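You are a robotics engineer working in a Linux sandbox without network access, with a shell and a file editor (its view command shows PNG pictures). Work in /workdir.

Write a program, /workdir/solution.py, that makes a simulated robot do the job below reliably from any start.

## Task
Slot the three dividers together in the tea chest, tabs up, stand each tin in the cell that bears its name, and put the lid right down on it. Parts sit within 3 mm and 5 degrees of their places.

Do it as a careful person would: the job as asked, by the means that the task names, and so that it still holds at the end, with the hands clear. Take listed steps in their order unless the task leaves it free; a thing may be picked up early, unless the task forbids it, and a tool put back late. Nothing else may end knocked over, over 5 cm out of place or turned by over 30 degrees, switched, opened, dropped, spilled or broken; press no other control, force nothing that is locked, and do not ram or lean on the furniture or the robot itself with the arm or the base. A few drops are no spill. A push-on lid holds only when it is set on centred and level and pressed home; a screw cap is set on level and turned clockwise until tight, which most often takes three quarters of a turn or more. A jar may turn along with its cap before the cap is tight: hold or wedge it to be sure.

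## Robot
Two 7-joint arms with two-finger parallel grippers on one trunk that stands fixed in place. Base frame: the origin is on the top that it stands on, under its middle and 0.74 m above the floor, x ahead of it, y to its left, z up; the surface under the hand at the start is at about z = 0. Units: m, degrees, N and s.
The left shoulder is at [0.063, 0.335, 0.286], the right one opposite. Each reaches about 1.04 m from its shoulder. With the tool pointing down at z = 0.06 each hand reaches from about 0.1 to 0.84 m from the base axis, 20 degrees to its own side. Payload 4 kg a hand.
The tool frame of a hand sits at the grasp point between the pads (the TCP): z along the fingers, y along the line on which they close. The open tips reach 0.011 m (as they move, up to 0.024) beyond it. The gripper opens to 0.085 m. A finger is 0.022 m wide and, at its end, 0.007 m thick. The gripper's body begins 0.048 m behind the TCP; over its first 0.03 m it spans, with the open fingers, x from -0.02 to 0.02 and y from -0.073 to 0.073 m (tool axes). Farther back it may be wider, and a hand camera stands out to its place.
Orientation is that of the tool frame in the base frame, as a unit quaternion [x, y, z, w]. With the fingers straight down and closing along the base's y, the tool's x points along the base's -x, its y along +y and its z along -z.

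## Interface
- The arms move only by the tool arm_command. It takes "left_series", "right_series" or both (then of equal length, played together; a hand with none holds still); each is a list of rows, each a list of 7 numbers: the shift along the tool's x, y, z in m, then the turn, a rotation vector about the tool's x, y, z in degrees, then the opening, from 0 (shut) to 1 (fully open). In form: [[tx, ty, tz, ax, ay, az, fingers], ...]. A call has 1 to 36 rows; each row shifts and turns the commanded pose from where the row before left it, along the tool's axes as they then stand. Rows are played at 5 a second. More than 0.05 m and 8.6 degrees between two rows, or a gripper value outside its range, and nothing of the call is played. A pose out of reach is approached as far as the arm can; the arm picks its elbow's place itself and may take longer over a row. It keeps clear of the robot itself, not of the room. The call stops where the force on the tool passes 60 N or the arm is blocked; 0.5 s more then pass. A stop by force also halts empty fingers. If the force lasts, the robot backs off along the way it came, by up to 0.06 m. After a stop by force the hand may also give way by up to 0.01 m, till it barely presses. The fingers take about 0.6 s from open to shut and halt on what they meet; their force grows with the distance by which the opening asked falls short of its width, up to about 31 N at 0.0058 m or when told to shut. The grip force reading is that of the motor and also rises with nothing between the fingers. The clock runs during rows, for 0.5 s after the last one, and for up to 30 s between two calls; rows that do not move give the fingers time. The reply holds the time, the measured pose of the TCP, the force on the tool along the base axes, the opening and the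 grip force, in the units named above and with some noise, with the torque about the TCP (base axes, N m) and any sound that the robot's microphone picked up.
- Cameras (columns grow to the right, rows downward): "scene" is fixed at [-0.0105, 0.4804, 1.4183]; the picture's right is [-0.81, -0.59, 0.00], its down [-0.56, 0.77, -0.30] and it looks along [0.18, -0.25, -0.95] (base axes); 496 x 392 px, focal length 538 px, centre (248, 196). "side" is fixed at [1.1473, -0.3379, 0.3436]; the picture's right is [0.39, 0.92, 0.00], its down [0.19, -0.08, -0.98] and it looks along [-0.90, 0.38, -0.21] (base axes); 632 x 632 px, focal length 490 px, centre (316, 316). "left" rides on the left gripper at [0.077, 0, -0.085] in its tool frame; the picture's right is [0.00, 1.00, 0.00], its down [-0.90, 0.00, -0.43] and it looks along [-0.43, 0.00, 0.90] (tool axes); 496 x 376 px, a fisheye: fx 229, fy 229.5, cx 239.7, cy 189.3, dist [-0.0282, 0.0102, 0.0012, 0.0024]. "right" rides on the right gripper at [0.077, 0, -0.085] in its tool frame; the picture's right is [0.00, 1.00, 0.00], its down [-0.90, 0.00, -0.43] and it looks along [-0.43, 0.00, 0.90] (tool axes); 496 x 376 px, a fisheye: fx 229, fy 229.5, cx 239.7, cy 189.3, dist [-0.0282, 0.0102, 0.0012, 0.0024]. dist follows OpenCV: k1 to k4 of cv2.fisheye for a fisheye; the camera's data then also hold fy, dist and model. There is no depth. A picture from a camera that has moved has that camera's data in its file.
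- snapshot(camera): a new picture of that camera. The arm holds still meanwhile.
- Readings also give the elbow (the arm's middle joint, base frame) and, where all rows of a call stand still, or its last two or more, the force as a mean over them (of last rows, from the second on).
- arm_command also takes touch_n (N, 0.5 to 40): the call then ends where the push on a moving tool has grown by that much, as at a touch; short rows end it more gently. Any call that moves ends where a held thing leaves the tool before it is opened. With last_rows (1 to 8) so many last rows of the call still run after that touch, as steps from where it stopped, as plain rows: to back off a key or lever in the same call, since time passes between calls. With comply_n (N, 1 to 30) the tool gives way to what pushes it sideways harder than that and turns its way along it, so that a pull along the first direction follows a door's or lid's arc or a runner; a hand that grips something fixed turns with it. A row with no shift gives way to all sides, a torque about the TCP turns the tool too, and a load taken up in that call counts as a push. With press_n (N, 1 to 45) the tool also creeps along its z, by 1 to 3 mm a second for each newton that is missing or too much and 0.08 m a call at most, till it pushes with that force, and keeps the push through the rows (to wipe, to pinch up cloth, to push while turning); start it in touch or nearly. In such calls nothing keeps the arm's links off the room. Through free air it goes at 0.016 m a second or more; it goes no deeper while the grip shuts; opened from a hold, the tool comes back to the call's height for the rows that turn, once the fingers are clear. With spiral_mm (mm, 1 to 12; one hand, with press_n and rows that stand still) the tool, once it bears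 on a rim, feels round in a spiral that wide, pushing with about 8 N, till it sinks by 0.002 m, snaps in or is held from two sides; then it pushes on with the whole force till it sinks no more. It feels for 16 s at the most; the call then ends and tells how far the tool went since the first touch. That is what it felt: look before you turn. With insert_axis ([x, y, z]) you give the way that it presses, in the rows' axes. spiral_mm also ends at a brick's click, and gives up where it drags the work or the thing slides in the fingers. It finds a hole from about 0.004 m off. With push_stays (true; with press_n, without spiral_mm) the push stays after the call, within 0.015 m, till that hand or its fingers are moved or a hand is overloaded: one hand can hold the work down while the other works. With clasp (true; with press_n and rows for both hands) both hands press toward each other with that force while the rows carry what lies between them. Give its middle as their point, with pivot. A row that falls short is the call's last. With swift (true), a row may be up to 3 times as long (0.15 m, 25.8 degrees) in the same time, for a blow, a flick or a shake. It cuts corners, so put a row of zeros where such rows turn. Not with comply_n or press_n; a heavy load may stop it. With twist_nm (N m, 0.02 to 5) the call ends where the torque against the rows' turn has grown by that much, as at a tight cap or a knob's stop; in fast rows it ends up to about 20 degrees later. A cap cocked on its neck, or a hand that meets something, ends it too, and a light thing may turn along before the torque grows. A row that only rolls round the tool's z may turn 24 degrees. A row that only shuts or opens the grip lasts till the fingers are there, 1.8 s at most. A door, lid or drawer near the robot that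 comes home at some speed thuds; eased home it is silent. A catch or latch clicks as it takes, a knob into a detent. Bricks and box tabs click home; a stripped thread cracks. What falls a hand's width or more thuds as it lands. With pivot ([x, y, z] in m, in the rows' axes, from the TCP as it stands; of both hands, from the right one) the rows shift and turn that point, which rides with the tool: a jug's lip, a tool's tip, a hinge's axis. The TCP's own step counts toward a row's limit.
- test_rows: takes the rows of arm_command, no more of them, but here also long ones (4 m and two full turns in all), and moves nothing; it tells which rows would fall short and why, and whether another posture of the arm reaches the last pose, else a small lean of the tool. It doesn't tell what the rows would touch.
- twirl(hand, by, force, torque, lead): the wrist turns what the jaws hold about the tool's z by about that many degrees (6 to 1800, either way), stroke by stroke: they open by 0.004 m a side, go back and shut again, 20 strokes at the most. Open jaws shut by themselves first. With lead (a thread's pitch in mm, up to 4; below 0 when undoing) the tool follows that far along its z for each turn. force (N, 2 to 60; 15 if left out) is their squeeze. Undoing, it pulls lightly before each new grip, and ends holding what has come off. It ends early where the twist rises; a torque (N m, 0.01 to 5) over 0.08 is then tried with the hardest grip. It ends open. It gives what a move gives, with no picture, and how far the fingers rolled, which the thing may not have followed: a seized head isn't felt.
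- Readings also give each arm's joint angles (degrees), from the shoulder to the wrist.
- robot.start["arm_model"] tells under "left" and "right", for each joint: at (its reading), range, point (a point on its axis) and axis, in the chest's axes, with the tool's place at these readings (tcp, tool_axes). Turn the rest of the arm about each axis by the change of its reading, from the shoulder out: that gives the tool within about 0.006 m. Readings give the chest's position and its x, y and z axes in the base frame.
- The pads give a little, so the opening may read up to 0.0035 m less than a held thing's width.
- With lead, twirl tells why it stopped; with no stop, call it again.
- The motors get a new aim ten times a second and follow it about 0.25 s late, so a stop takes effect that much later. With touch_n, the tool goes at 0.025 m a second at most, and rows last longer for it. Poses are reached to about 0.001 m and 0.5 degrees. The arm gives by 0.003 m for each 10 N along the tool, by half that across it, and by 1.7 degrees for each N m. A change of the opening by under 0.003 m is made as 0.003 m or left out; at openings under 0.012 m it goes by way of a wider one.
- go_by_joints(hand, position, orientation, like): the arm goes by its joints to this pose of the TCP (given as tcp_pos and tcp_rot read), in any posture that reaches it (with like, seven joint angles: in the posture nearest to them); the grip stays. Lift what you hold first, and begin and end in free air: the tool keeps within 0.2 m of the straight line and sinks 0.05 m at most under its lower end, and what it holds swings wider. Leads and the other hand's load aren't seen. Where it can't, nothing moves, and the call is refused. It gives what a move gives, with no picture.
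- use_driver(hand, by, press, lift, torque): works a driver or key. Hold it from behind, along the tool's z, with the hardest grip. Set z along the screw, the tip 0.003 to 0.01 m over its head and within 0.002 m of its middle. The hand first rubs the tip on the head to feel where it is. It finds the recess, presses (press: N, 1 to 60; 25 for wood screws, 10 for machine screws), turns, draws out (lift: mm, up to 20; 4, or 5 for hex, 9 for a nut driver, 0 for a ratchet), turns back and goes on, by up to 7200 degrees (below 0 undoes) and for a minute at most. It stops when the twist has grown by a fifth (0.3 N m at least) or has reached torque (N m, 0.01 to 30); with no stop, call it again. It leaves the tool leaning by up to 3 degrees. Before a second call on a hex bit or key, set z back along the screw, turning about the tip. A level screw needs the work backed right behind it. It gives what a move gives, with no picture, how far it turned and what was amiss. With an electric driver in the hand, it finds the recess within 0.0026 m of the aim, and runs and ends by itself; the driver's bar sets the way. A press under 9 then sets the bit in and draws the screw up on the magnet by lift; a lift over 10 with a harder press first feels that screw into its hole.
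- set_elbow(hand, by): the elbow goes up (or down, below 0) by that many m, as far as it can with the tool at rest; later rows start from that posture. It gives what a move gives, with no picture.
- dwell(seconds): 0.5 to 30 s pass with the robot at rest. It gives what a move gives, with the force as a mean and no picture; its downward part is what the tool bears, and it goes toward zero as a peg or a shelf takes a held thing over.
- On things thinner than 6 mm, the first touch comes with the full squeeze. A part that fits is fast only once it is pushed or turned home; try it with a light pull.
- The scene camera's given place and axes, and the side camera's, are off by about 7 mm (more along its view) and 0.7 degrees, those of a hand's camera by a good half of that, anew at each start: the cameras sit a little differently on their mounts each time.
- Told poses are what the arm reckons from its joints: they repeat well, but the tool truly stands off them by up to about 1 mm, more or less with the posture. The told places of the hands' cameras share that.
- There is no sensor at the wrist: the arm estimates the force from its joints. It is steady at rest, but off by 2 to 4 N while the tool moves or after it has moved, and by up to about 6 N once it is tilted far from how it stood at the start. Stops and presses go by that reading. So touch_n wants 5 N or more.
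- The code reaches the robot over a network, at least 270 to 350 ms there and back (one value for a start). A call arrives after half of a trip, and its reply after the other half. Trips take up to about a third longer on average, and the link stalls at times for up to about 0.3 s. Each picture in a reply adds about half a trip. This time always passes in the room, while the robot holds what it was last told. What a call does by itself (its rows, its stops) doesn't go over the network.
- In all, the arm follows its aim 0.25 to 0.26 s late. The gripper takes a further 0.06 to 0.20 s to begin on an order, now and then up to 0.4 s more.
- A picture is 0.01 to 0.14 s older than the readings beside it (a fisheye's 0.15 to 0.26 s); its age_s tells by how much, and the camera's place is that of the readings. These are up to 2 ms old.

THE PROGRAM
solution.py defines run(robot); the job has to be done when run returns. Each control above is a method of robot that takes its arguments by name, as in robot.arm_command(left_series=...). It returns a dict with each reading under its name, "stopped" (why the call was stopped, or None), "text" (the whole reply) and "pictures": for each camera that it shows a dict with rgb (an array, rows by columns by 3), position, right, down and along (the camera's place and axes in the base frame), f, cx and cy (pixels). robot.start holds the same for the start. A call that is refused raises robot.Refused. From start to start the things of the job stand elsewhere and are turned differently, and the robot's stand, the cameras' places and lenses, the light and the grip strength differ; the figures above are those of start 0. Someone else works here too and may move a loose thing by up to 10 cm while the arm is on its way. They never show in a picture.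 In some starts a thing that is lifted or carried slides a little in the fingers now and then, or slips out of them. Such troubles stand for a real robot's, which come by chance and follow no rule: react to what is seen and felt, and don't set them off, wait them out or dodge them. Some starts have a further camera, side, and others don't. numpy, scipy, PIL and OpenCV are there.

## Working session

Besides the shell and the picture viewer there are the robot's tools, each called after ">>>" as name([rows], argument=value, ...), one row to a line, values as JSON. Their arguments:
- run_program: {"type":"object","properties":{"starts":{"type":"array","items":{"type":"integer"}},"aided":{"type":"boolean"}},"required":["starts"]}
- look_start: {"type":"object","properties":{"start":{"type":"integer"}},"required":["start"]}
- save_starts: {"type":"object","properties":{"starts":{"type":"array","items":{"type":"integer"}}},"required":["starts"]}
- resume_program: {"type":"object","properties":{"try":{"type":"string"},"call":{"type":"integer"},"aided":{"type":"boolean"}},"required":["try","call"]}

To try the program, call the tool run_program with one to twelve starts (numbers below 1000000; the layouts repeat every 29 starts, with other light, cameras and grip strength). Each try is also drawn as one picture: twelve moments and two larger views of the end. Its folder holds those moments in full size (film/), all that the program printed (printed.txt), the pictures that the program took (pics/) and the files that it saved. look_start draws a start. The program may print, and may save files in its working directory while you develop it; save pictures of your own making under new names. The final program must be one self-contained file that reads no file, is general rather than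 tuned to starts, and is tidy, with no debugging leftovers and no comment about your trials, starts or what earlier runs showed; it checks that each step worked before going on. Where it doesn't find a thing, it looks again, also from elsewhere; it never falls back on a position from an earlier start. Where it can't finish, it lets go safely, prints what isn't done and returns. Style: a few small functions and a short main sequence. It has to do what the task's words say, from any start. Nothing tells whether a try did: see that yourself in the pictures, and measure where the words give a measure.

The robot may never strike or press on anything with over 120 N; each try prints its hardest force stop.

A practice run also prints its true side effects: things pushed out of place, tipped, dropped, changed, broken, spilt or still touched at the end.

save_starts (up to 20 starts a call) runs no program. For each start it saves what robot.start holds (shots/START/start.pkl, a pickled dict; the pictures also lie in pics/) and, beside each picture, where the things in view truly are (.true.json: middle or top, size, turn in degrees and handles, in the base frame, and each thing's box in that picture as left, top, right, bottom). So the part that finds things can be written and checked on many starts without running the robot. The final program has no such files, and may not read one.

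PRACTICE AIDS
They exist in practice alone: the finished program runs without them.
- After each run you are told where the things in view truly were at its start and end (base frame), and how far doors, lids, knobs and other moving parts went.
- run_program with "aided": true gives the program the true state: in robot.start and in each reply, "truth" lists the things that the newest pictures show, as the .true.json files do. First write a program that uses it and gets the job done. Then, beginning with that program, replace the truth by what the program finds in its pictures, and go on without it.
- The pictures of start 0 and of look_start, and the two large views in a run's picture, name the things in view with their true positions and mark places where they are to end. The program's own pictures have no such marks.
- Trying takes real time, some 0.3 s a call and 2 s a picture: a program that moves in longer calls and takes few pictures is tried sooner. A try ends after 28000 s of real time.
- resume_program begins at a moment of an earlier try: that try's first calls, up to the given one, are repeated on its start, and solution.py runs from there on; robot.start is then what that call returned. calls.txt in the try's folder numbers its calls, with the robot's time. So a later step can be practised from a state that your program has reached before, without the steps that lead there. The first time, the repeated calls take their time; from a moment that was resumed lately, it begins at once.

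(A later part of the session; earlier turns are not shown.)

```bash
cd /workdir; cat src/c_sight.py
```

```text
# ---------------------------------------------------------------- sight

CAMERA_IN_TOOL = pose((77, 0, -85), (0, -25.41, 0)) @ pose(turn=(0, 0, 90))
Guess = namedtuple("Guess", "place flat merit gain share")


def likeness(light, colour):
    """How much each pixel looks like the colour, in any shade."""
    seen, own = np.log(light + 0.02), np.log(np.float32(colour) + 0.02)
    shade = (seen - own).mean(-1)
    off, hue = seen - own - shade[..., None], own - own.mean()
    along = dot(off, unit(hue))
    return np.exp(-0.5 * ((shade / 0.45) ** 2 + (along / (0.08 + 0.3 * norm(hue))) ** 2
                          + (dot(off, off) - along ** 2) / (0.07 + 0.05 * norm(hue)) ** 2))


class Picture:
    """A picture in linear light with the table white, and the camera that took it."""

    def __init__(self, shot, hand):
        self.told = pose(1000 * np.asarray(shot["position"]))
        self.told[:3, :3] = Rotation.from_matrix(np.transpose([shot["right"], shot["down"], shot["along"]])).as_matrix()
        self.focal = np.array([shot["f"], shot["fy"]])
        self.centre, self.dist = np.array([shot["cx"], shot["cy"]]), shot["dist"]
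        light = ((np.asarray(shot["rgb"], np.float32)[..., :3] / 255 + 0.055) / 1.055) ** 2.4
        grey = light.min(2)
        low, high = np.percentile(grey, (70, 90))
        self.light = light / light[(grey >= low) & (grey <= high)].mean(0)
        self.hand, self.tool = hand, self.told @ inv(CAMERA_IN_TOOL)
        self.fingers = [gripper(hand.width, self.tool), gripper(hand.other.width, hand.other.pose)]
        self.loads = [copy(each.load) for each in (hand, hand.other) if each.load]
        for load in self.loads:
            load.put(load.pose)

    @property
    def camera(self):
        return self.told @ self.hand.mount

    def radius(self, angle):
        return angle * np.polyval([*self.dist[::-1], 1], angle ** 2)

    def project(self, points, camera=None):
        seen = carry(inv(self.camera if camera is None else camera), points)
        angle = np.arctan2(norm(seen[..., :2], axis=-1), seen[..., 2])
        return unit(seen[..., :2]) * self.radius(angle)[..., None] * self.focal + self.centre

    def rays(self, pixels):
        flat, angles = (pixels - self.centre) / self.focal, np.linspace(0, 1.4, 1000)
        angle = np.interp(norm(flat, axis=-1), self.radius(angles), angles)[:, None]
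        return np.hstack([unit(flat) * np.sin(angle), np.cos(angle)]) @ self.camera[:3, :3].T

    def shows(self, pixels):
        inside = ((pixels > 4) & (pixels < np.array(self.light.shape[1::-1]) - 5)).all(-1)
        return inside & (norm(pixels - self.centre, axis=-1) < 232)

    def clearness(self, points):
        """How well the points show: large, from above and not behind a gripper or its load."""
        eye = self.camera[:3, 3]
        sights = points - eye
        worth = self.shows(self.project(points)) * unit(sights)[..., 2] ** 4 * self.focal[0] / norm(sights, axis=-1)
        for cover in self.fingers + self.loads:
            worth[worth > 0] *= np.isinf(cover.hit(eye, sights[worth > 0])[0])
        return worth

    @cached_property
    def paints(self):
        """How likely each coarse pixel is to show each paint; the tins may glare, and brass has many shades."""
        light = cv2.GaussianBlur(self.light, (3, 3), 0.7)[::2, ::2].reshape(-1, 3)
        alike = np.stack([likeness(light, colour) * (name != "vague") for name, colour in PAINTS.items()], -1)
        for name in CELLS:
            alike[:, PAINT[name]] += 0.4 * likeness(light, np.add(PAINTS[name], 0.22))
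        alike[:, PAINT["brass"]] += likeness(light, (0.18, 0.09, 0.01)) + 0.5 * likeness(light, (1.0, 0.7, 0.25))
        return (alike / (alike[:, PAINT["table"]:].sum(1, keepdims=True) + 0.02)).clip(max=1)

    @cached_property
    def coarse(self):
        """Every other pixel of every other row."""
        return np.stack(np.meshgrid(*(np.arange(0, size, 2) for size in self.light.shape[1::-1])), -1)

    def coarse_index(self, pixels):
        return np.ravel_multi_index(np.round(pixels / 2).astype(int).T[::-1], self.coarse.shape[:2], mode="clip")

    @cached_property
    def detail(self):
        """The picture's fine contrast, which does not depend on the lighting."""
        grey = np.log(self.light.mean(2) + 0.02)
        return np.tanh((cv2.GaussianBlur(grey, None, 1) - cv2.GaussianBlur(grey, None, 2.5)) / 0.08)

    def sample(self, pixels):
        flat = pixels.reshape(len(pixels), -1, 2).astype(np.float32)
        return cv2.remap(self.light, flat, None, cv2.INTER_CUBIC).clip(0).reshape(*pixels.shape[:-1], 3)


def clearest(pictures, thing):
    return max(pictures, key=lambda picture: picture.clearness(carry(thing.pose, thing.edges(25)[0])).mean())


def outline(picture, group, others, spacing=4):
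    """Where the group's edges should show: points, the way across them and the change of colour."""
    eye, points, lines = picture.camera[:3, 3], [], []
    for thing in group:
        corner, first, second = thing.edges(spacing)
        line = np.cross(first, second)
        across = unit(np.cross(line, corner - carry(inv(thing.pose), eye)))
        across *= np.sign(dot(across, first + second))[:, None]
        against_background = dot(across, first) * dot(across, second) > 0
        bulge = np.where(against_background[:, None], across, unit(first + second))
        rounding = thing.rounding * (abs(corner[:, 2:] - FLOOR) > 0.5)
        points.append(carry(thing.pose, corner + rounding * (bulge - first - second)))
        lines.append(carry(thing.pose, corner + line) - carry(thing.pose, corner))
        points[-1] = np.stack([points[-1], carry(thing.pose, corner)])
    (points, corners), lines = np.hstack(points), np.vstack(lines)
    pixels, distance = picture.project(corners), norm(corners - eye, axis=1)
    tangent = picture.project(corners + lines) - pixels
    everything = group + others + picture.fingers
    keep = picture.shows(pixels) & (norm(tangent, axis=1) * distance > 0.3 * picture.focal[0])
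    keep[keep] = first_hit(everything, eye, unit(corners[keep] - eye))[0] > distance[keep] - 0.5
    points, pixels, normal = points[keep], pixels[keep], unit(tangent[keep])[:, ::-1] * (1, -1)
    beside = pixels + np.array([-2.5, -0.3, 0.3, 2.5])[:, None, None] * normal
    _, paint, top = first_hit(everything, eye, picture.rays(beside.reshape(-1, 2)))
    shade = np.where(top, 1, 0.5) if group[0].pose[2, 2] > 0.99 else np.ones(len(top))
    tone = np.sqrt(COLOURS[paint] * np.where(paint >= PAINT["mint"], 0.75, shade)[:, None]).reshape(4, -1, 3)
    change = tone[2] - tone[1]
    keep = ((paint.reshape(4, -1) >= PAINT["table"]).all(0) & (norm(change, axis=1) > 0.15)
            & (tone[0] == tone[1]).all(1) & (tone[2] == tone[3]).all(1))
    return points[keep], normal[keep], unit(change[keep])


def find_edges(picture, points, normal, change, reach, faintest):
    """The edge of the right colours within reach of each point: its pixel, and whether there is one."""
    offsets = np.arange(-reach - 1.25, reach + 1.3, 0.25)
    pixels, tangent = picture.project(points), normal[:, ::-1] * (1, -1)
    light = picture.sample(pixels[:, None, None] + offsets[:, None, None] * normal[:, None, None]
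                           + np.arange(-2, 3)[:, None] * tangent[:, None, None]).mean(2)
    rise, offsets = light[:, 8:] - light[:, :-8], offsets[4:-4]
    tone = np.sqrt((light[:, 8:] + light[:, :-8]).mean(1, keepdims=True) / 2 + 0.01)
    slope = dot(rise / tone, change[:, None])
    before, peak, after = slope[:, :-2], slope[:, 1:-1], slope[:, 2:]
    is_edge = (peak >= before) & (peak > after) & (peak > faintest)
    merit = is_edge * np.sqrt(abs(peak)) / (1 + (offsets[1:-1] / reach) ** 2)
    best = np.arange(len(points)), merit.argmax(1)
    before, peak, after = before[best], peak[best], after[best]
    offset = offsets[1:-1][best[1]] + 0.125 * (before - after) / np.minimum(before - 2 * peak + after, -1e-9)
    return pixels + offset[:, None] * normal, merit[best] > 0


def least_misses(misses, change, give, reach):
    """The change, of about `give` at the most, that makes the misses small; those near `reach` hardly count."""
    free, change = np.nonzero(give)[0], change.copy()
    for _ in range(6):
        miss = misses(change)
        slopes = np.transpose([(misses(change + 0.01 * np.eye(len(give))[i]) - miss) / 0.01 for i in free])
        weighted = slopes.T / (0.4 ** 2 * (1 + (4 * miss / reach) ** 2))
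        change[free] -= np.linalg.solve(weighted @ slopes + np.diag(give[free] ** -2.0),
                                        weighted @ miss + change[free] / give[free] ** 2)
    return change


def fit(pictures, group, others, give, about=None, calibrate=False, reaches=(5, 3, 2)):
    """Move group[0] onto the edges seen, by about `give` (mm, degrees) in the axes of `about`.

    With calibrate the camera's place on the hand is found too. Returns the share of edges that match.
    """
    thing, hand = group[0], pictures[0].hand
    first, mount = thing.pose, hand.mount
    about = first if about is None else about
    give, change = np.r_[give, [5, 5, 5, 0.6, 0.6, 0.6] if calibrate else np.zeros(6)], np.zeros(12)

    def moved(change):
        return about @ pose(change[:3], change[3:6]) @ inv(about)

    def misses(change):
        shifted, fix = moved(change), pose(change[6:9], change[9:])
        return np.concatenate([dot(picture.project(carry(shifted, points), camera @ fix) - pixels, normal)
                               for picture, camera, points, pixels, normal in matches])

    cameras = [picture.camera for picture in pictures]
    for reach in reaches:
        matches, expected = [], 0
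        for picture, camera in zip(pictures, cameras):
            points, normal, colours = outline(picture, group, others)
            expected += len(points)
            if len(points):
                pixels, seen = find_edges(picture, points, normal, colours, reach, thing.faintest_edge)
                matches.append((picture, camera, carry(inv(moved(change)), points[seen]), pixels[seen], normal[seen]))
        if expected < 20:
            return 0.0
        change = least_misses(misses, change, give, reach)
        thing.put(moved(change) @ first, thing.holder)
        if calibrate:
            hand.mount = mount @ pose(change[6:9], change[9:])
    return (abs(misses(change)) < 0.8).sum() / expected


def search(picture, group, others, span, turns, about=None):
    """Move group[0] to where its edges show best: by up to span and one of the turns, in the plane of `about`."""
    thing, first = group[0], group[0].pose
    about = first if about is None else about
    steps = np.arange(-span, span + 1, 2.5)
    shifts = np.array(list(product(steps, steps))) @ about[:3, :2].T
    best = -np.inf, first
    for turn in turns:
        thing.put(about @ upright(yaw=turn) @ inv(about) @ first, thing.holder)
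        points, normal, change = outline(picture, group, others, spacing=thing.high.max() / 10)
        if len(points) > 10:
            pixels = picture.project(points + shifts[:, None])
            rise = np.sqrt(picture.sample(pixels + 2.5 * normal)) - np.sqrt(picture.sample(pixels - 2.5 * normal))
            score = (np.clip(dot(rise, change) / 0.3, -0.3, 1) * picture.shows(pixels)).sum(1) / (len(points) + 10)
            score -= 0.03 * (norm(shifts, axis=1) / (span + 1) + abs(turn) / (max(turns) + 1))
            if score.max() > best[0]:
                best = score.max(), pose(shifts[score.argmax()]) @ thing.pose
    thing.put(best[1], thing.holder)


def sameness(before, now, part):
    """How much a held part looks as it did before in its hand's picture: near 1 unless it has slid."""
    eye, rays = now.camera[:3, 3], now.rays(now.coarse.reshape(-1, 2))
    seen = (part.hit(eye, rays)[0] < first_hit(now.fingers, eye, rays)[0]).reshape(now.coarse.shape[:2])
    inner = cv2.erode(np.uint8(seen & now.shows(now.coarse)), np.ones((3, 3))) > 0
    return unit(before.detail[::2, ::2][inner]) @ unit(now.detail[::2, ::2][inner])


def lettering(picture, tin, others):
    """The print on a tin's top as seen from straight above, in steps of half a mm; nothing where it is hidden."""
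    steps = np.arange(-80, 81) / 2
    spots = np.array(list(product(steps, steps, [tin.high[0, 2]])))
    eye, points = picture.camera[:3, 3], carry(tin.pose, spots)
    seen = (abs(spots[:, :2]) < tin.high[0, :2] - 2.5).all(1)
    sights = points[seen] - eye
    seen[seen] = first_hit([tin, *others, *picture.fingers], eye, unit(sights))[0] > norm(sights, axis=1) - 0.5
    mask = cv2.erode(np.float32(seen).reshape(161, 161), np.ones((3, 3)))
    grey = np.log(picture.sample(picture.project(points).reshape(161, 161, 2)).mean(2) + 0.02) * mask
    fine, broad = (cv2.GaussianBlur(grey, None, blur) / (cv2.GaussianBlur(mask, None, blur) + 1e-6) for blur in (1, 3))
    return np.tanh((fine - broad) / 0.05) * mask


def agreement(ink, other, yaw=0):
    """How well one print agrees with another that is turned by a half and by yaw, for each shift up to 12 mm."""
    other = cv2.warpAffine(other, cv2.getRotationMatrix2D((80, 80), yaw, 1), other.shape)
    return fftconvolve(ink, other)[136:185, 136:185] / (norm(ink) * norm(other) + 1e-9)


def read_name(picture, tin, others):
    """Measure a tin by its name, which reads the same after a half turn. Returns whether the name shows."""
    first, guesses = tin.pose, []
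    for offset in (0, 0), *product((-2, 2), repeat=2):
        tin.put(first @ upright(*offset), tin.holder)
        ink = lettering(picture, tin, others)
        own = agreement(ink, ink)
        shift = (np.array(np.unravel_index(own.argmax(), own.shape)) - 24) / 4
        guesses.append((own.max(), ink, tin.pose @ upright(*shift)))
    clearness, ink, place = max(guesses, key=lambda guess: guess[0])
    yaws = [] if tin.lettering is None else np.arange(-8.25, 9, 0.5)
    _, yaw = max([(0.3, 0), *((agreement(ink, tin.lettering, yaw).max(), yaw) for yaw in yaws)])
    tin.put(place @ upright(yaw=yaw), tin.holder)
    return clearness > 0.35


GRID = 4
TABLE = np.stack(np.meshgrid(np.arange(-60, 720, GRID), np.arange(-780, 780, GRID), [0.0], indexing="ij"), -1)[:, :, 0]


@lru_cache(1)
def top_view(*pictures):
    """How likely each spot of the table is to show each paint, going by the clearest pictures."""
    points = TABLE + (0, 0, 25)
    total, weights = np.zeros((*points.shape[:2], len(PAINTS)), np.float32), np.full(points.shape[:2], 1e-6)
    for picture in pictures:
        weight = picture.clearness(points) ** 2
        seen = weight > 0
        total[seen] += weight[seen, None] * picture.paints[picture.coarse_index(picture.project(points[seen]))]
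        weights += weight
    total /= weights[..., None]
    # The black tin mirrors the lamps and the floor, so any small patch on the table may be it.
    patches = cv2.morphologyEx(total[..., PAINT["table"]], cv2.MORPH_BLACKHAT, np.ones((25, 25)))
    total[..., PAINT["breakfast"]] += 0.4 * patches
    return total


def likely_places(view, group, others, count=4):
    """Poses where the group's colours show in a top view, with table around; the best first, with scores."""
    thing = group[0]
    half = int(norm(thing.high.max(0)[:2]) / GRID) + 12
    steps, size = np.arange(-half, half + 1) * GRID, (2 * half + 1,) * 2
    thing.put(np.eye(4))
    reach, paint, _ = first_hit(group, np.array([0, 0, 1e6]), unit(np.array(list(product(steps, steps, [-1e6])))))
    thing.put(None)
    body, paint = np.uint8(np.isfinite(reach)).reshape(size), paint.reshape(size)
    around = cv2.dilate(body, np.ones((15, 15))) - cv2.dilate(body, np.ones((5, 5)))

    def share(mask, number, yaw):
        mask = cv2.warpAffine(np.float32(mask), cv2.getRotationMatrix2D((half, half), float(yaw), 1), size)
        return cv2.filter2D(view[..., number], -1, mask, borderType=cv2.BORDER_CONSTANT)

    masks = {p: (paint == p) / (paint == p).sum() - around / around.sum() for p in set(paint[paint > PAINT["table"]])}
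    yaws = np.arange(0, 360 // len(thing.flips), 9)
    scores = [np.mean([share(mask, p, yaw) for p, mask in masks.items()], axis=0)
              * share(around / around.sum(), PAINT["table"], yaw).clip(max=0.4) / 0.4 for yaw in yaws]
    score, yaw = np.max(scores, axis=0), yaws[np.argmax(scores, axis=0)]
    for other in others:
        own = carry(inv(other.pose), TABLE)[..., :2]
        score[((own > other.low.min(0)[:2] - 12) & (own < other.high.max(0)[:2] + 12)).all(-1)] = 0
    score[norm(TABLE, axis=-1) < 95] = 0
    places = []
    for _ in range(count):
        spot = np.unravel_index(score.argmax(), score.shape)
        places.append((upright(*TABLE[spot], yaw[spot]), score[spot]))
        score[norm(TABLE - TABLE[spot], axis=-1) < 50] = 0
    return places


class Evidence:
    """What a picture shows that the known things do not explain."""

    def __init__(self, picture, known):
        pixels = picture.coarse.reshape(-1, 2)
        self.picture, self.eye, self.rays = picture, picture.camera[:3, 3], picture.rays(pixels)
        self.reach, self.paint, _ = first_hit(known + picture.fingers, self.eye, self.rays)
        self.reach[~picture.shows(pixels) | (self.paint < PAINT["table"])] = 0
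        alike = picture.paints.astype(np.float32)
        alike[:, PAINT["maple"]] += 0.5 * alike[:, PAINT["oak"]]    # maple in the shade
        fits = np.log(alike + 0.05)
        self.gain = fits - np.take_along_axis(fits, self.paint[:, None], 1)

    def at(self, points, paints):
        """How much better each of the paints at each of the points would explain the picture."""
        index = self.picture.coarse_index(self.picture.project(points))
        return self.gain[:, paints][index] * (norm(points - self.eye, axis=1) < self.reach[index])[:, None]

    def of(self, *things):
        """How much better the things would explain each pixel that they change."""
        reach, paint, _ = first_hit(things, self.eye, self.rays)
        seen = (reach < self.reach) & (paint != self.paint) & (paint != PAINT["vague"])
        return self.gain[seen, paint[seen]]


def mean_gain(gains):
    """The mean of the pixels' gains; few pixels count for less."""
    return gains.sum() / (len(gains) + 300)


def climb(places, score, middle, size, dice):
    """Better each of many poses by random shifts, and turns about a point, that grow ever smaller."""
    scores = score(places)
    for reach in np.geomspace(15, 0.7, 120):
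        steps = dice.normal(0, reach, (len(places), 6)) * (dice.random((len(places), 6)) < 0.4)
        tries = places.copy()
        tries[:, :3, :3] = Rotation.from_rotvec(steps[:, 3:] / size).as_matrix() @ places[:, :3, :3]
        tries[:, :3, 3] += steps[:, :3] + (places - tries)[:, :3, :3] @ middle
        new_scores = score(tries)
        better = new_scores > scores
        places[better], scores[better] = tries[better], new_scores[better]
    return places[np.argsort(-scores)]


def likely_poses(views, part, others, last, cell=3):
    """Poses of any kind in which all views show the part's colours: around its last pose, and straight below it."""
    dice, eyes = np.random.default_rng(0), np.array([view.eye for view in views])
    points, (paints, paint) = part.inside[0], np.unique(part.inside[1], return_inverse=True)
    shape, origin, middle = np.array([440, 440, 160]) // cell, np.r_[last[:2, 3] - 220, -cell / 2], points.mean(0)
    cells = origin + cell * np.indices(shape).reshape(3, -1).T
    field = np.stack([view.at(cells, paints) for view in views], -1)
    field[gaps_to(others, cells, 1) == 0] = -1.5
    field[((cells == cells.min(0)) | (cells == cells.max(0))).any(1)] = -3

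    def score(places):
        where = np.round((carry(places, points) - origin) / cell).astype(int)
        areas = abs(unit(eyes - places[:, None, :3, 3]) @ places[:, :3, :3]) @ (1 / np.ptp(points, axis=0))
        weights = areas if part.kind == "divider" else areas / areas.sum(1, keepdims=True)
        return dot(field[np.ravel_multi_index(where.T, shape, mode="clip").T, paint].mean(1), weights)

    hope = np.float64(field[:, np.bincount(paint).argmax()].mean(1)).clip(1e-3) ** 4
    hope /= 80 ** 2 + norm(cells - last[:3, 3], axis=1) ** 2
    around = [upright(*spot, dice.uniform(0, 360)) @ pose(turn=(90 * dice.integers(4), 0, 0))
              @ pose(turn=(0, 90 * dice.integers(4), 0)) @ pose(-middle)
              for spot in dice.choice(cells, 1500, p=hope / hope.sum())]
    below = [raised(last, -dice.random() * last[2, 3]) for _ in range(100)]
    for starts, count in (around, 10), (below, 2):
        found = []
        for place in climb(np.array(starts), score, middle, points.std(0).max(), dice):
            alike = [near(place @ pose(middle), known @ upright(yaw=flip) @ pose(middle), *limits)
                     for known in found for flip in part.flips for limits in ((10, 20), (50, 180))]
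            if not any(alike[0::2]) and sum(alike[1::2]) < 7 * len(part.flips):
                found.append(place)
                yield place
            if len(found) == count:
                break


def locate(pictures, part, others, last, home):
    """Find a part that lies in any way near its last pose. Returns how well it shows, and its share of edges."""
    views, inside = [Evidence(picture, others) for picture in pictures], part.inside[0]
    body = np.array([0, 0, 23 if part.kind == "tin" else 20])

    def weigh(place, flat, share=None):
        if flat:
            place = turned(place, laying_down(place), carry(place, body))
            place = raised(place, (heights(others, carry(place, inside)) - carry(place, inside)[:, 2]).max() + 1)
        part.put(place)
        give = (3, 3, 0, 0, 0, 4) if flat else (3, 3, 3, 4, 4, 4)
        share = share or fit(pictures, [part], others, give, pose(carry(place, body)), reaches=(7, 5, 3, 2))
        gains, points = np.concatenate([view.of(part) for view in views]), carry(part.pose, inside)
        gaps = gaps_to(others, points, 8)
        belief = np.mean((gaps > 0) & (points[:, 2] > -2)) ** 3 * (1 if flat else 0.8 if gaps.min() < 8 else 0.45)
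        merit = gains.sum() * belief / (150 ** 2 + norm((carry(part.pose, body) - last[:3, 3])[:2]) ** 2)
        return Guess(part.pose, flat, merit, mean_gain(gains), share)

    guesses = [weigh(home, True, 0.6)] if part.kind == "tin" else []    # in its cell a tin shows few edges
    for place in raised(levelled(last), 6), *likely_poses(views, part, others, last):
        guesses += [weigh(place, False), weigh(part.pose, True)]
    best = max(guesses, key=lambda guess: guess.merit * (guess.share + 0.1))
    flipped = [weigh(best.place @ turned(np.eye(4), pose(turn=turn), body), best.flat) for turn in 180 * np.eye(3)]
    best = max([best] + flipped, key=lambda guess: guess.merit * (guess.share + 1))
    part.put(best.place)
    return best.gain, best.share
```

```bash
cd /workdir; cat src/e_bench.py; cat src/f_job.py
```

```text
# ---------------------------------------------------------------- knowing where things are

SEEN = 0.5                                               # the share of a thing's edges that has to match
SHOWN = 0.3                                              # how much better a part has to explain the pixels it covers
VIEWS = (250, 560, 80), (170, 160, 0), (460, 140, 0)     # x, y and yaw from which the left hand sees its half


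class Bench:
    """The robot's hands, and the things as last seen."""

    def __init__(self, robot):
        self.robot, self.hands = robot, (Hand(robot, "left"), Hand(robot, "right"))
        self.hands[0].other, self.hands[1].other = self.hands[::-1]
        self.chest = Thing("chest", chest_boxes(), symmetric=False)
        self.stand = Thing("stand", stand_boxes(), symmetric=False)
        self.parts, self.surveys = make_parts(), 0
        for divider, slot in zip(self.parts, (0, -45, 45)):
            divider.holder, divider.local = self.stand, upright(0, slot, 6)

    def others(self, *things):
        """The things whose places are known, but for these."""
        known = [thing for thing in (self.chest, self.stand, *self.parts) if thing.pose is not None]
        return [thing for thing in known if thing not in things]

    def split(self, thing):
        """The thing with all that it holds, and the other things."""
        group = [thing] + [part for part in self.parts if part.holder is thing]
        return group, self.others(*group)

    def park(self):
        for hand in sorted(self.hands, key=lambda hand: hand.load is not None):
            hand.park()

    def survey(self):
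        """Pictures of the whole table, each time from somewhat different places."""
        shift, turn = ((0, 0), (45, -25), (-20, 20))[self.surveys % 3]
        self.surveys, pictures = self.surveys + 1, []
        self.park()
        for hand in self.hands:
            for x, y, yaw in VIEWS:
                hand.travel(pointing_down(x + shift, y * hand.sign, 270, (yaw + turn) * hand.sign))
                pictures.append(hand.look())
            hand.park()
        return pictures

    def look_at(self, spot, bearings=(0,), leeway=180, slope=78):
        """Close pictures of a spot from about these sides, by the nearest free hand."""
        hand = min(self.hands, key=lambda hand: (hand.load is not None, norm(spot - hand.shoulder)))
        hand.other.park()
        pictures = []
        for bearing in bearings:
            views = {(bearing + off, slope + steeper): 1 - abs(off) / 200 - steeper / 40
                     for off, steeper in product(np.linspace(-leeway, leeway, 7), (0, 12))}
            with suppress(Blocked):
                hand.travel(choose_view(hand, np.r_[spot[:2], 30], views, 240))
                pictures.append(hand.look())
        if not pictures:
            raise Blocked("there is no way to look at a thing")
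        return pictures

    def measure(self, thing, picture, span=15, turns=range(-6, 7, 3)):
        """Fit a thing that stands on the table to a picture. Returns the share of its edges that match."""
        thing.put(levelled(thing.pose))
        search(picture, *self.split(thing), span, turns)
        return fit([picture], *self.split(thing), (3, 3, 0.5, 0.15, 0.15, 3))

    def measure_any_way(self, thing, picture):
        """Fit a thing that may be turned by a half or, if it is nearly square, by any angle.

        Where its two ends differ, the colours help to tell them apart.
        """
        first, fits, squarish, (group, others) = thing.pose, [], thing.high.max() < 70, self.split(thing)
        view = Evidence(picture, others) if len(thing.flips) == 1 else None
        for yaw in range(0, 360 // len(thing.flips), 90 if squarish else 180):
            thing.put(first @ upright(yaw=yaw))
            share = self.measure(thing, picture, 25, range(-40, 41, 8) if squarish else range(-20, 21, 5))
            fits.append((share + (mean_gain(view.of(*group)) if view else 0), share, thing.pose))
        _, share, place = max(fits, key=lambda entry: entry[0])
        thing.put(place)
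        return share

    def find(self, thing, pictures):
        """Search pictures of the table for a thing: its colours propose places and its edges decide."""
        places, guesses = likely_places(top_view(*pictures), *self.split(thing)), []
        for place, score in places:
            if score > places[0][1] / 3:
                thing.put(place)
                share = self.measure_any_way(thing, clearest(pictures, thing))
                guesses.append(((share + 0.1) * score, share, thing.pose))
        for _, share, place in sorted(guesses, key=lambda guess: -guess[0])[:3]:
            thing.put(place)
            with suppress(Blocked):
                if share > SEEN or self.measure_any_way(thing, self.look_at(place[:3, 3])[0]) > SEEN:
                    return
        thing.put(None)

    def refresh(self, pictures, spot):
        """Measure the things around a spot again, where they show well."""
        for thing in self.others():
            if thing.holder is None and norm(thing.pose[:2, 3] - spot[:2]) < 170:
                place = thing.pose
                if self.measure(thing, clearest(pictures, thing)) < SEEN:
                    thing.put(place)

    def places_for(self, part):
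        """Where a part may be: near its last place, or else wherever its colour shows."""
        if part.lost_at is not None:
            yield part.lost_at
        for place, _ in likely_places(top_view(*self.survey()), *self.split(part), count=2):
            yield place

    def seek(self, part):
        """Find a part that may lie in any way, from several sides."""
        for place in self.places_for(part):
            for first, enough in (0, 0.45), (45, 0.3 if part.kind == "divider" else 0.42):
                pictures = self.look_at(place[:3, 3], range(first, 360, 90), 30, 58)
                self.refresh(pictures, place[:3, 3])
                gain, share = locate(pictures, part, self.others(part), place, self.chest.pose @ part.home)
                if gain > SHOWN and share > enough and norm(part.pose[:2, 3] - place[:2, 3]) < 110:
                    part.lost_at = part.pose
                    return
                place = part.pose
                part.put(None)
                if gain < SHOWN:
                    break
        raise Trouble(f"the {part.name} was not found")

    def take_stock(self):
        """Find everything anew that stands on the table."""
        pictures = self.survey()
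        loose = [part for part in self.parts if part.holder is None]
        for thing in self.chest, self.stand, *loose:
            thing.put(None)
        self.find(self.chest, pictures)
        if self.chest.pose is None:
            raise Trouble("the chest was not found")
        for hand in self.hands:
            if not hand.calibrated:
                self.calibrate(hand)
        standing = [self.stand] + [part for part in loose if part.lost_at is None]
        for thing in sorted(standing, key=lambda thing: (PAINT["breakfast"] in thing.paint, -thing.high.max())):
            self.find(thing, pictures)

    def calibrate(self, hand):
        """Find how the hand's camera really sits, from several views of the chest."""
        x, y = self.chest.pose[:2, 3]
        heading, pictures = np.degrees(np.arctan2(y - hand.shoulder[1], x - hand.shoulder[0])), []
        hand.other.park()
        for turn, ahead, height in (-80, 0, 130), (0, -30, 160), (80, 50, 130), (80, -30, 130):
            hand.travel(pointing_down(x + ahead, y, height, heading + turn * hand.sign))
            pictures.append(hand.look())
        hand.mount = np.eye(4)
        self.measure(self.chest, pictures[1], 25)
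        self.chest.put(levelled(self.chest.pose))
        share = fit(pictures, *self.split(self.chest), (10, 10, 0, 0, 0, 3), calibrate=True, reaches=(14, 9, 5, 3, 2))
        hand.calibrated = share > 0.75
        if not hand.calibrated:
            hand.mount = np.eye(4)
            raise Trouble(f"the {hand.side} camera's views of the chest disagree")

    def measure_load(self, hand, pictures):
        """Fit the held part, which may have slid between the pads, to the pictures; the last one shows it best."""
        part, fits = hand.load, []
        first, pads = part.pose, hand.pose @ pose((0, 0, TIP - 8), (90, 0, 0))
        for span, turns in (0, [0]), (5, range(-6, 7, 2)), (15, range(-24, 25, 3)):
            part.put(first, hand)
            search(pictures[-1], [part], self.others(part), span, turns, pads)
            share = fit(pictures, [part], self.others(part), (3, 3, 0.5, 0.5, 1, 3), pads)
            fits.append((share - span / 150, part.pose))
        share, place = max(fits, key=lambda entry: entry[0])
        part.put(place, hand)
        return share


# ---------------------------------------------------------------- the job

def goals_of(bench, part):
    return [bench.chest.pose @ part.home @ upright(yaw=flip) for flip in part.flips]


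def misfit(part, goal):
    """How far the part's underside is from where the goal has it: sideways, and the least and most in height."""
    corners = np.array(list(product(*zip(part.low.min(0)[:2], part.high.max(0)[:2]), [0])))
    off = carry(inv(goal) @ part.pose, corners) - corners
    return abs(off[:, :2]).max(), off[:, 2].min(), off[:, 2].max()


def is_seated(bench, part):
    misfits = [misfit(part, goal) for goal in goals_of(bench, part)]
    return any(sideways < 4.5 and highest < 2.5 for sideways, _, highest in misfits)


def can_go_in(part):
    return any(part.holder.grip is grip for grip in part.grips)


def confirm(bench, part, picture):
    """Measure a part that stands on the table or in the stand once more, from close by."""
    base, planned = part.holder or part, part.pose
    if bench.measure_any_way(base, picture) < SEEN:
        raise part.lose("is not where it was") if base is part else Trouble(f"the {base.name} is not where it was")
    if not near(planned, part.pose, 25, 15):
        raise Lost(f"the {base.name} stands otherwise than it seemed")
    if part.kind == "tin":
        part.lettering = lettering(picture, part, bench.others(part))
    elif base is not part:
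        fit([picture], [part], bench.others(part), (3, 0.5, 0, 0, 0, 0.5))


def confirm_chest(bench, picture):
    """Measure the chest once more; where it has been moved, search the picture for it."""
    if bench.measure(bench.chest, picture) < SEEN:
        bench.find(bench.chest, [picture])
        raise Lost("the chest is not where it was")


def drag(bench, part):
    """Press the shut fingers on a part that has no room for a grip, and drag it clear."""
    hand, tool, shift = choose_drag(bench.hands, part, bench.others(part))
    hand.opening = 0
    hand.travel(raised(tool, 25))
    if not hand.move(raised(tool, -12), pace=2, touch_n=6):
        hand.move(pose(shift) @ hand.pose, pace=3, press_n=7)
    hand.lift(HOVER)


def pick_up(bench, part):
    """Grip the part, so that it can go in if that is possible, and lift it."""
    if part.pose is None:
        bench.seek(part)
    bench.park()
    for grips, goals in (part.grips, goals_of(bench, part)), (part.rough_grips, [raised(part.pose, CLEAR)]):
        with suppress(Blocked):
            hand, grip = choose_grip(bench.hands, part, grips, goals, bench.others(part))
            break
    else:
        drag(bench, part)
        raise part.lose("had to be dragged clear")
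    hand.opening = min(85, grip.width + 16)
    hand.travel(drawn_back(part.pose @ grip.tool, HOVER))
    if part.lost_at is None:
        confirm(bench, part, hand.look())
    if not hand.grasp(part.pose, grip):
        part.missed_at.append((part.pose @ grip.tool)[:3, 3])
        raise part.lose("was missed by the fingers")
    hand.load_picture = hand.look()
    fit([hand.load_picture], [part], bench.others(part), (0.5, 0.5, 0, 0, 0, 1.5), levelled(part.pose))
    hand.hold(part, grip)
    if not hand.lift(45):
        raise Trouble(f"the {part.name} did not come up")


def hand_over(bench, giver):
    """Pass a part that is held the wrong way to the other hand, which takes it so that it can go in."""
    part, taker = giver.load, giver.other
    bench.park()
    place, grip = choose_meeting(giver, goals_of(bench, part), bench.others(part))
    giver.travel(place)
    taker.opening = grip.width + 24
    taker.travel(drawn_back(part.pose @ grip.tool, 2 * HOVER))
    pictures = giver.look(), taker.look()
    bench.measure_load(giver, pictures)
    seen = copy(part)
    seen.put(part.pose)
    fit(pictures[1:], [seen], bench.others(part), (2, 2, 2, 1, 1, 1))
    if not taker.grasp(seen.pose, grip):
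        taker.move(drawn_back(taker.pose, HOVER))
        raise Trouble(f"the {taker.side} hand missed the {part.name}")
    part.put(seen.pose)
    taker.hold(part, grip)
    giver.let_go()
    giver.move(drawn_back(giver.pose, 2 * HOVER), pace=12)
    giver.park()


def watch(bench, hand):
    """Bring the other hand's camera to where it sees the held part from the side, before bare table if it can."""
    points = carry(hand.load.pose, hand.load.edges(8)[0])
    target, views = points.mean(0) - (0, 0, 30), {}
    across = np.degrees(np.arctan2(hand.pose[1, 1], hand.pose[0, 1]))
    for side, off, slope in product((0, 180), range(-48, 49, 16), (35, 45)):
        eye = eye_at(target, across + side + off, slope, 270)
        bare = np.isinf(first_hit(bench.others(hand.load), eye, unit(points - eye))[0]).mean()
        views[across + side + off, slope] = np.cos(np.radians(off)) * (0.3 + 0.7 * bare)
    hand.other.travel(choose_view(hand.other, target, views, 270))


def look_before(bench, hand, doubt):
    """Measure the chest under the held part; the other hand helps with the lid, and where the part may have slid."""
    part, chest, own = hand.load, bench.chest, hand.look()
    if part.kind != "lid":
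        confirm_chest(bench, own)
        if not doubt and sameness(hand.load_picture, own, part) > 0.6:
            return
    if hand.other.parked:
        watch(bench, hand)
    side, place = hand.other.look(), chest.pose
    confirm_chest(bench, side)
    if part.kind == "lid":
        bench.measure_load(hand, [own])
        share = fit([side], [part], bench.others(part), (2, 2, 1, 0.3, 0.3, 1))
    else:
        side.told = place @ inv(chest.pose) @ side.told
        chest.put(place)
        share = bench.measure_load(hand, [own, side])
    if share < 0.4:
        raise Trouble(f"the {part.name} is not seen in the hand")
    hand.load_picture = own


def lower(hand, goal):
    """Take the held part the last bit down to its goal. Returns whether it was felt to meet something."""
    if hand.load.kind == "tin":
        hand.pose = hand.told()
    above, below = (raised(goal, by) @ inv(hand.load.local) for by in (3, -8))
    return not hand.follow(line(hand.pose, above, 1) + line(above, below, 1), touch_n=6)


def set_in(bench, hand):
    """Line the held part up over its home and lower it till it is felt to stand; where it is caught, try again."""
    part, doubt = hand.load, hand.load.lost_at is not None
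    home = inv(bench.chest.pose) @ choose_goal(hand, goals_of(bench, part), bench.others(part))
    above = raised(part.entry[0], 15)

    def tool(place):
        return bench.chest.pose @ home @ place @ inv(part.local)

    hand.other.park()
    hand.travel(tool(above))
    for _ in range(7):
        look_before(bench, hand, doubt)
        if not near(hand.pose, tool(above), 7, 3):
            hand.move(tool(above), pace=5, touch_n=8)
            continue
        way = [hand.pose, *map(tool, part.entry), tool(upright(z=5))]
        rows = [row for start, end in zip(way, way[1:]) for row in line(start, end, 3.5)]
        if hand.follow(rows, touch_n=6) and lower(hand, bench.chest.pose @ home) and is_seated(bench, part):
            return
        doubt = True
        hand.lift(above[2, 3] - misfit(part, bench.chest.pose @ home)[1])
    raise Trouble(f"the {part.name} does not go in")


def leave(bench, hand):
    """Let go of the seated part, and see that it stays in its place."""
    part, chest = hand.load, bench.chest
    seated = inv(chest.pose) @ part.pose
    if part.kind == "lid":
        hand.follow([hand.pose] * 10, press_n=14)
    hand.let_go()
    part.put(chest.pose @ raised(levelled(seated), part.home[2, 3]), chest)
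    hand.lift(HOVER)
    picture, others = hand.look(), bench.others(part)
    if part.kind == "lid":
        fit([picture], [part], others, (1, 1, 0.5, 0.3, 0.3, 1))
    else:
        confirm_chest(bench, picture)
    if part.kind == "tin":
        seen = read_name(picture, part, others)
    else:
        gains = Evidence(picture, others).of(part)
        seen = gains.sum() > -1.2 * (len(gains) + 1) and is_seated(bench, part)
    if not seen:
        raise part.lose("is not seen in its place")


def centre(bench, hand, tin):
    """Take a tin by its knob again and shift it, till it stands in the middle of its cell."""
    for limits in (1.7, 3), (2, 3), (2.3, 3.5), (2.6, 4):
        goal = min(goals_of(bench, tin), key=lambda goal: norm(step(goal, tin.pose)))
        if near(goal, tin.pose, *limits):
            return
        hand.set_opening(hand.grip.width + 16)
        if not hand.grasp(tin.pose, hand.grip):
            break
        hand.pose = hand.told()
        hand.hold(tin, hand.grip)
        hand.lift(3)
        lower(hand, goal)
        leave(bench, hand)
    raise tin.lose("does not stand in the middle of its cell")


def put_down(bench, hand):
    """Set the held part down on a free spot of the table and let go."""
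    part = hand.load
    hand.other.park()
    tool = choose_spot(hand, bench.others(part))
    hand.travel(raised(tool, 30))
    hand.move(raised(tool, -10), pace=3, touch_n=6)
    hand.let_go()
    part.lose("was put down")
    hand.lift(HOVER)


def install(bench, part):
    """Get the part in. After a trouble the table is surveyed anew; after two, a held part is taken afresh."""
    troubles, stale = 0, False
    for _ in range(20):
        try:
            if part.holder in bench.hands and (troubles >= 2 or not can_go_in(part)):
                troubles = 0
                put_down(bench, part.holder)
            if stale or bench.chest.pose is None:
                bench.take_stock()
                stale = False
            if part.holder not in bench.hands:
                pick_up(bench, part)
            if not can_go_in(part):
                hand_over(bench, part.holder)
            hand = part.holder
            set_in(bench, hand)
            leave(bench, hand)
            if part.kind == "tin":
                centre(bench, hand, part)
            return True
        except Lost as trouble:
            print(trouble)
        except (Trouble, bench.robot.Refused) as trouble:
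            print(trouble)
            troubles, stale = troubles + 1, True
            if troubles == 4:
                break
    return False


def clear_hands(bench):
    """Put down whatever is still held, and take both hands away from the work."""
    for hand in bench.hands:
        if hand.load:
            with suppress(Trouble, bench.robot.Refused):
                put_down(bench, hand)
    with suppress(Trouble, bench.robot.Refused):
        bench.park()


def run(robot):
    bench = Bench(robot)
    for hand in bench.hands:
        with suppress(robot.Refused):
            hand.reset()
    to_do = list(bench.parts)
    while to_do and install(bench, to_do[0]):
        to_do.pop(0)
    clear_hands(bench)
    if to_do:
        print("not done:", ", ".join(part.name for part in to_do))
```

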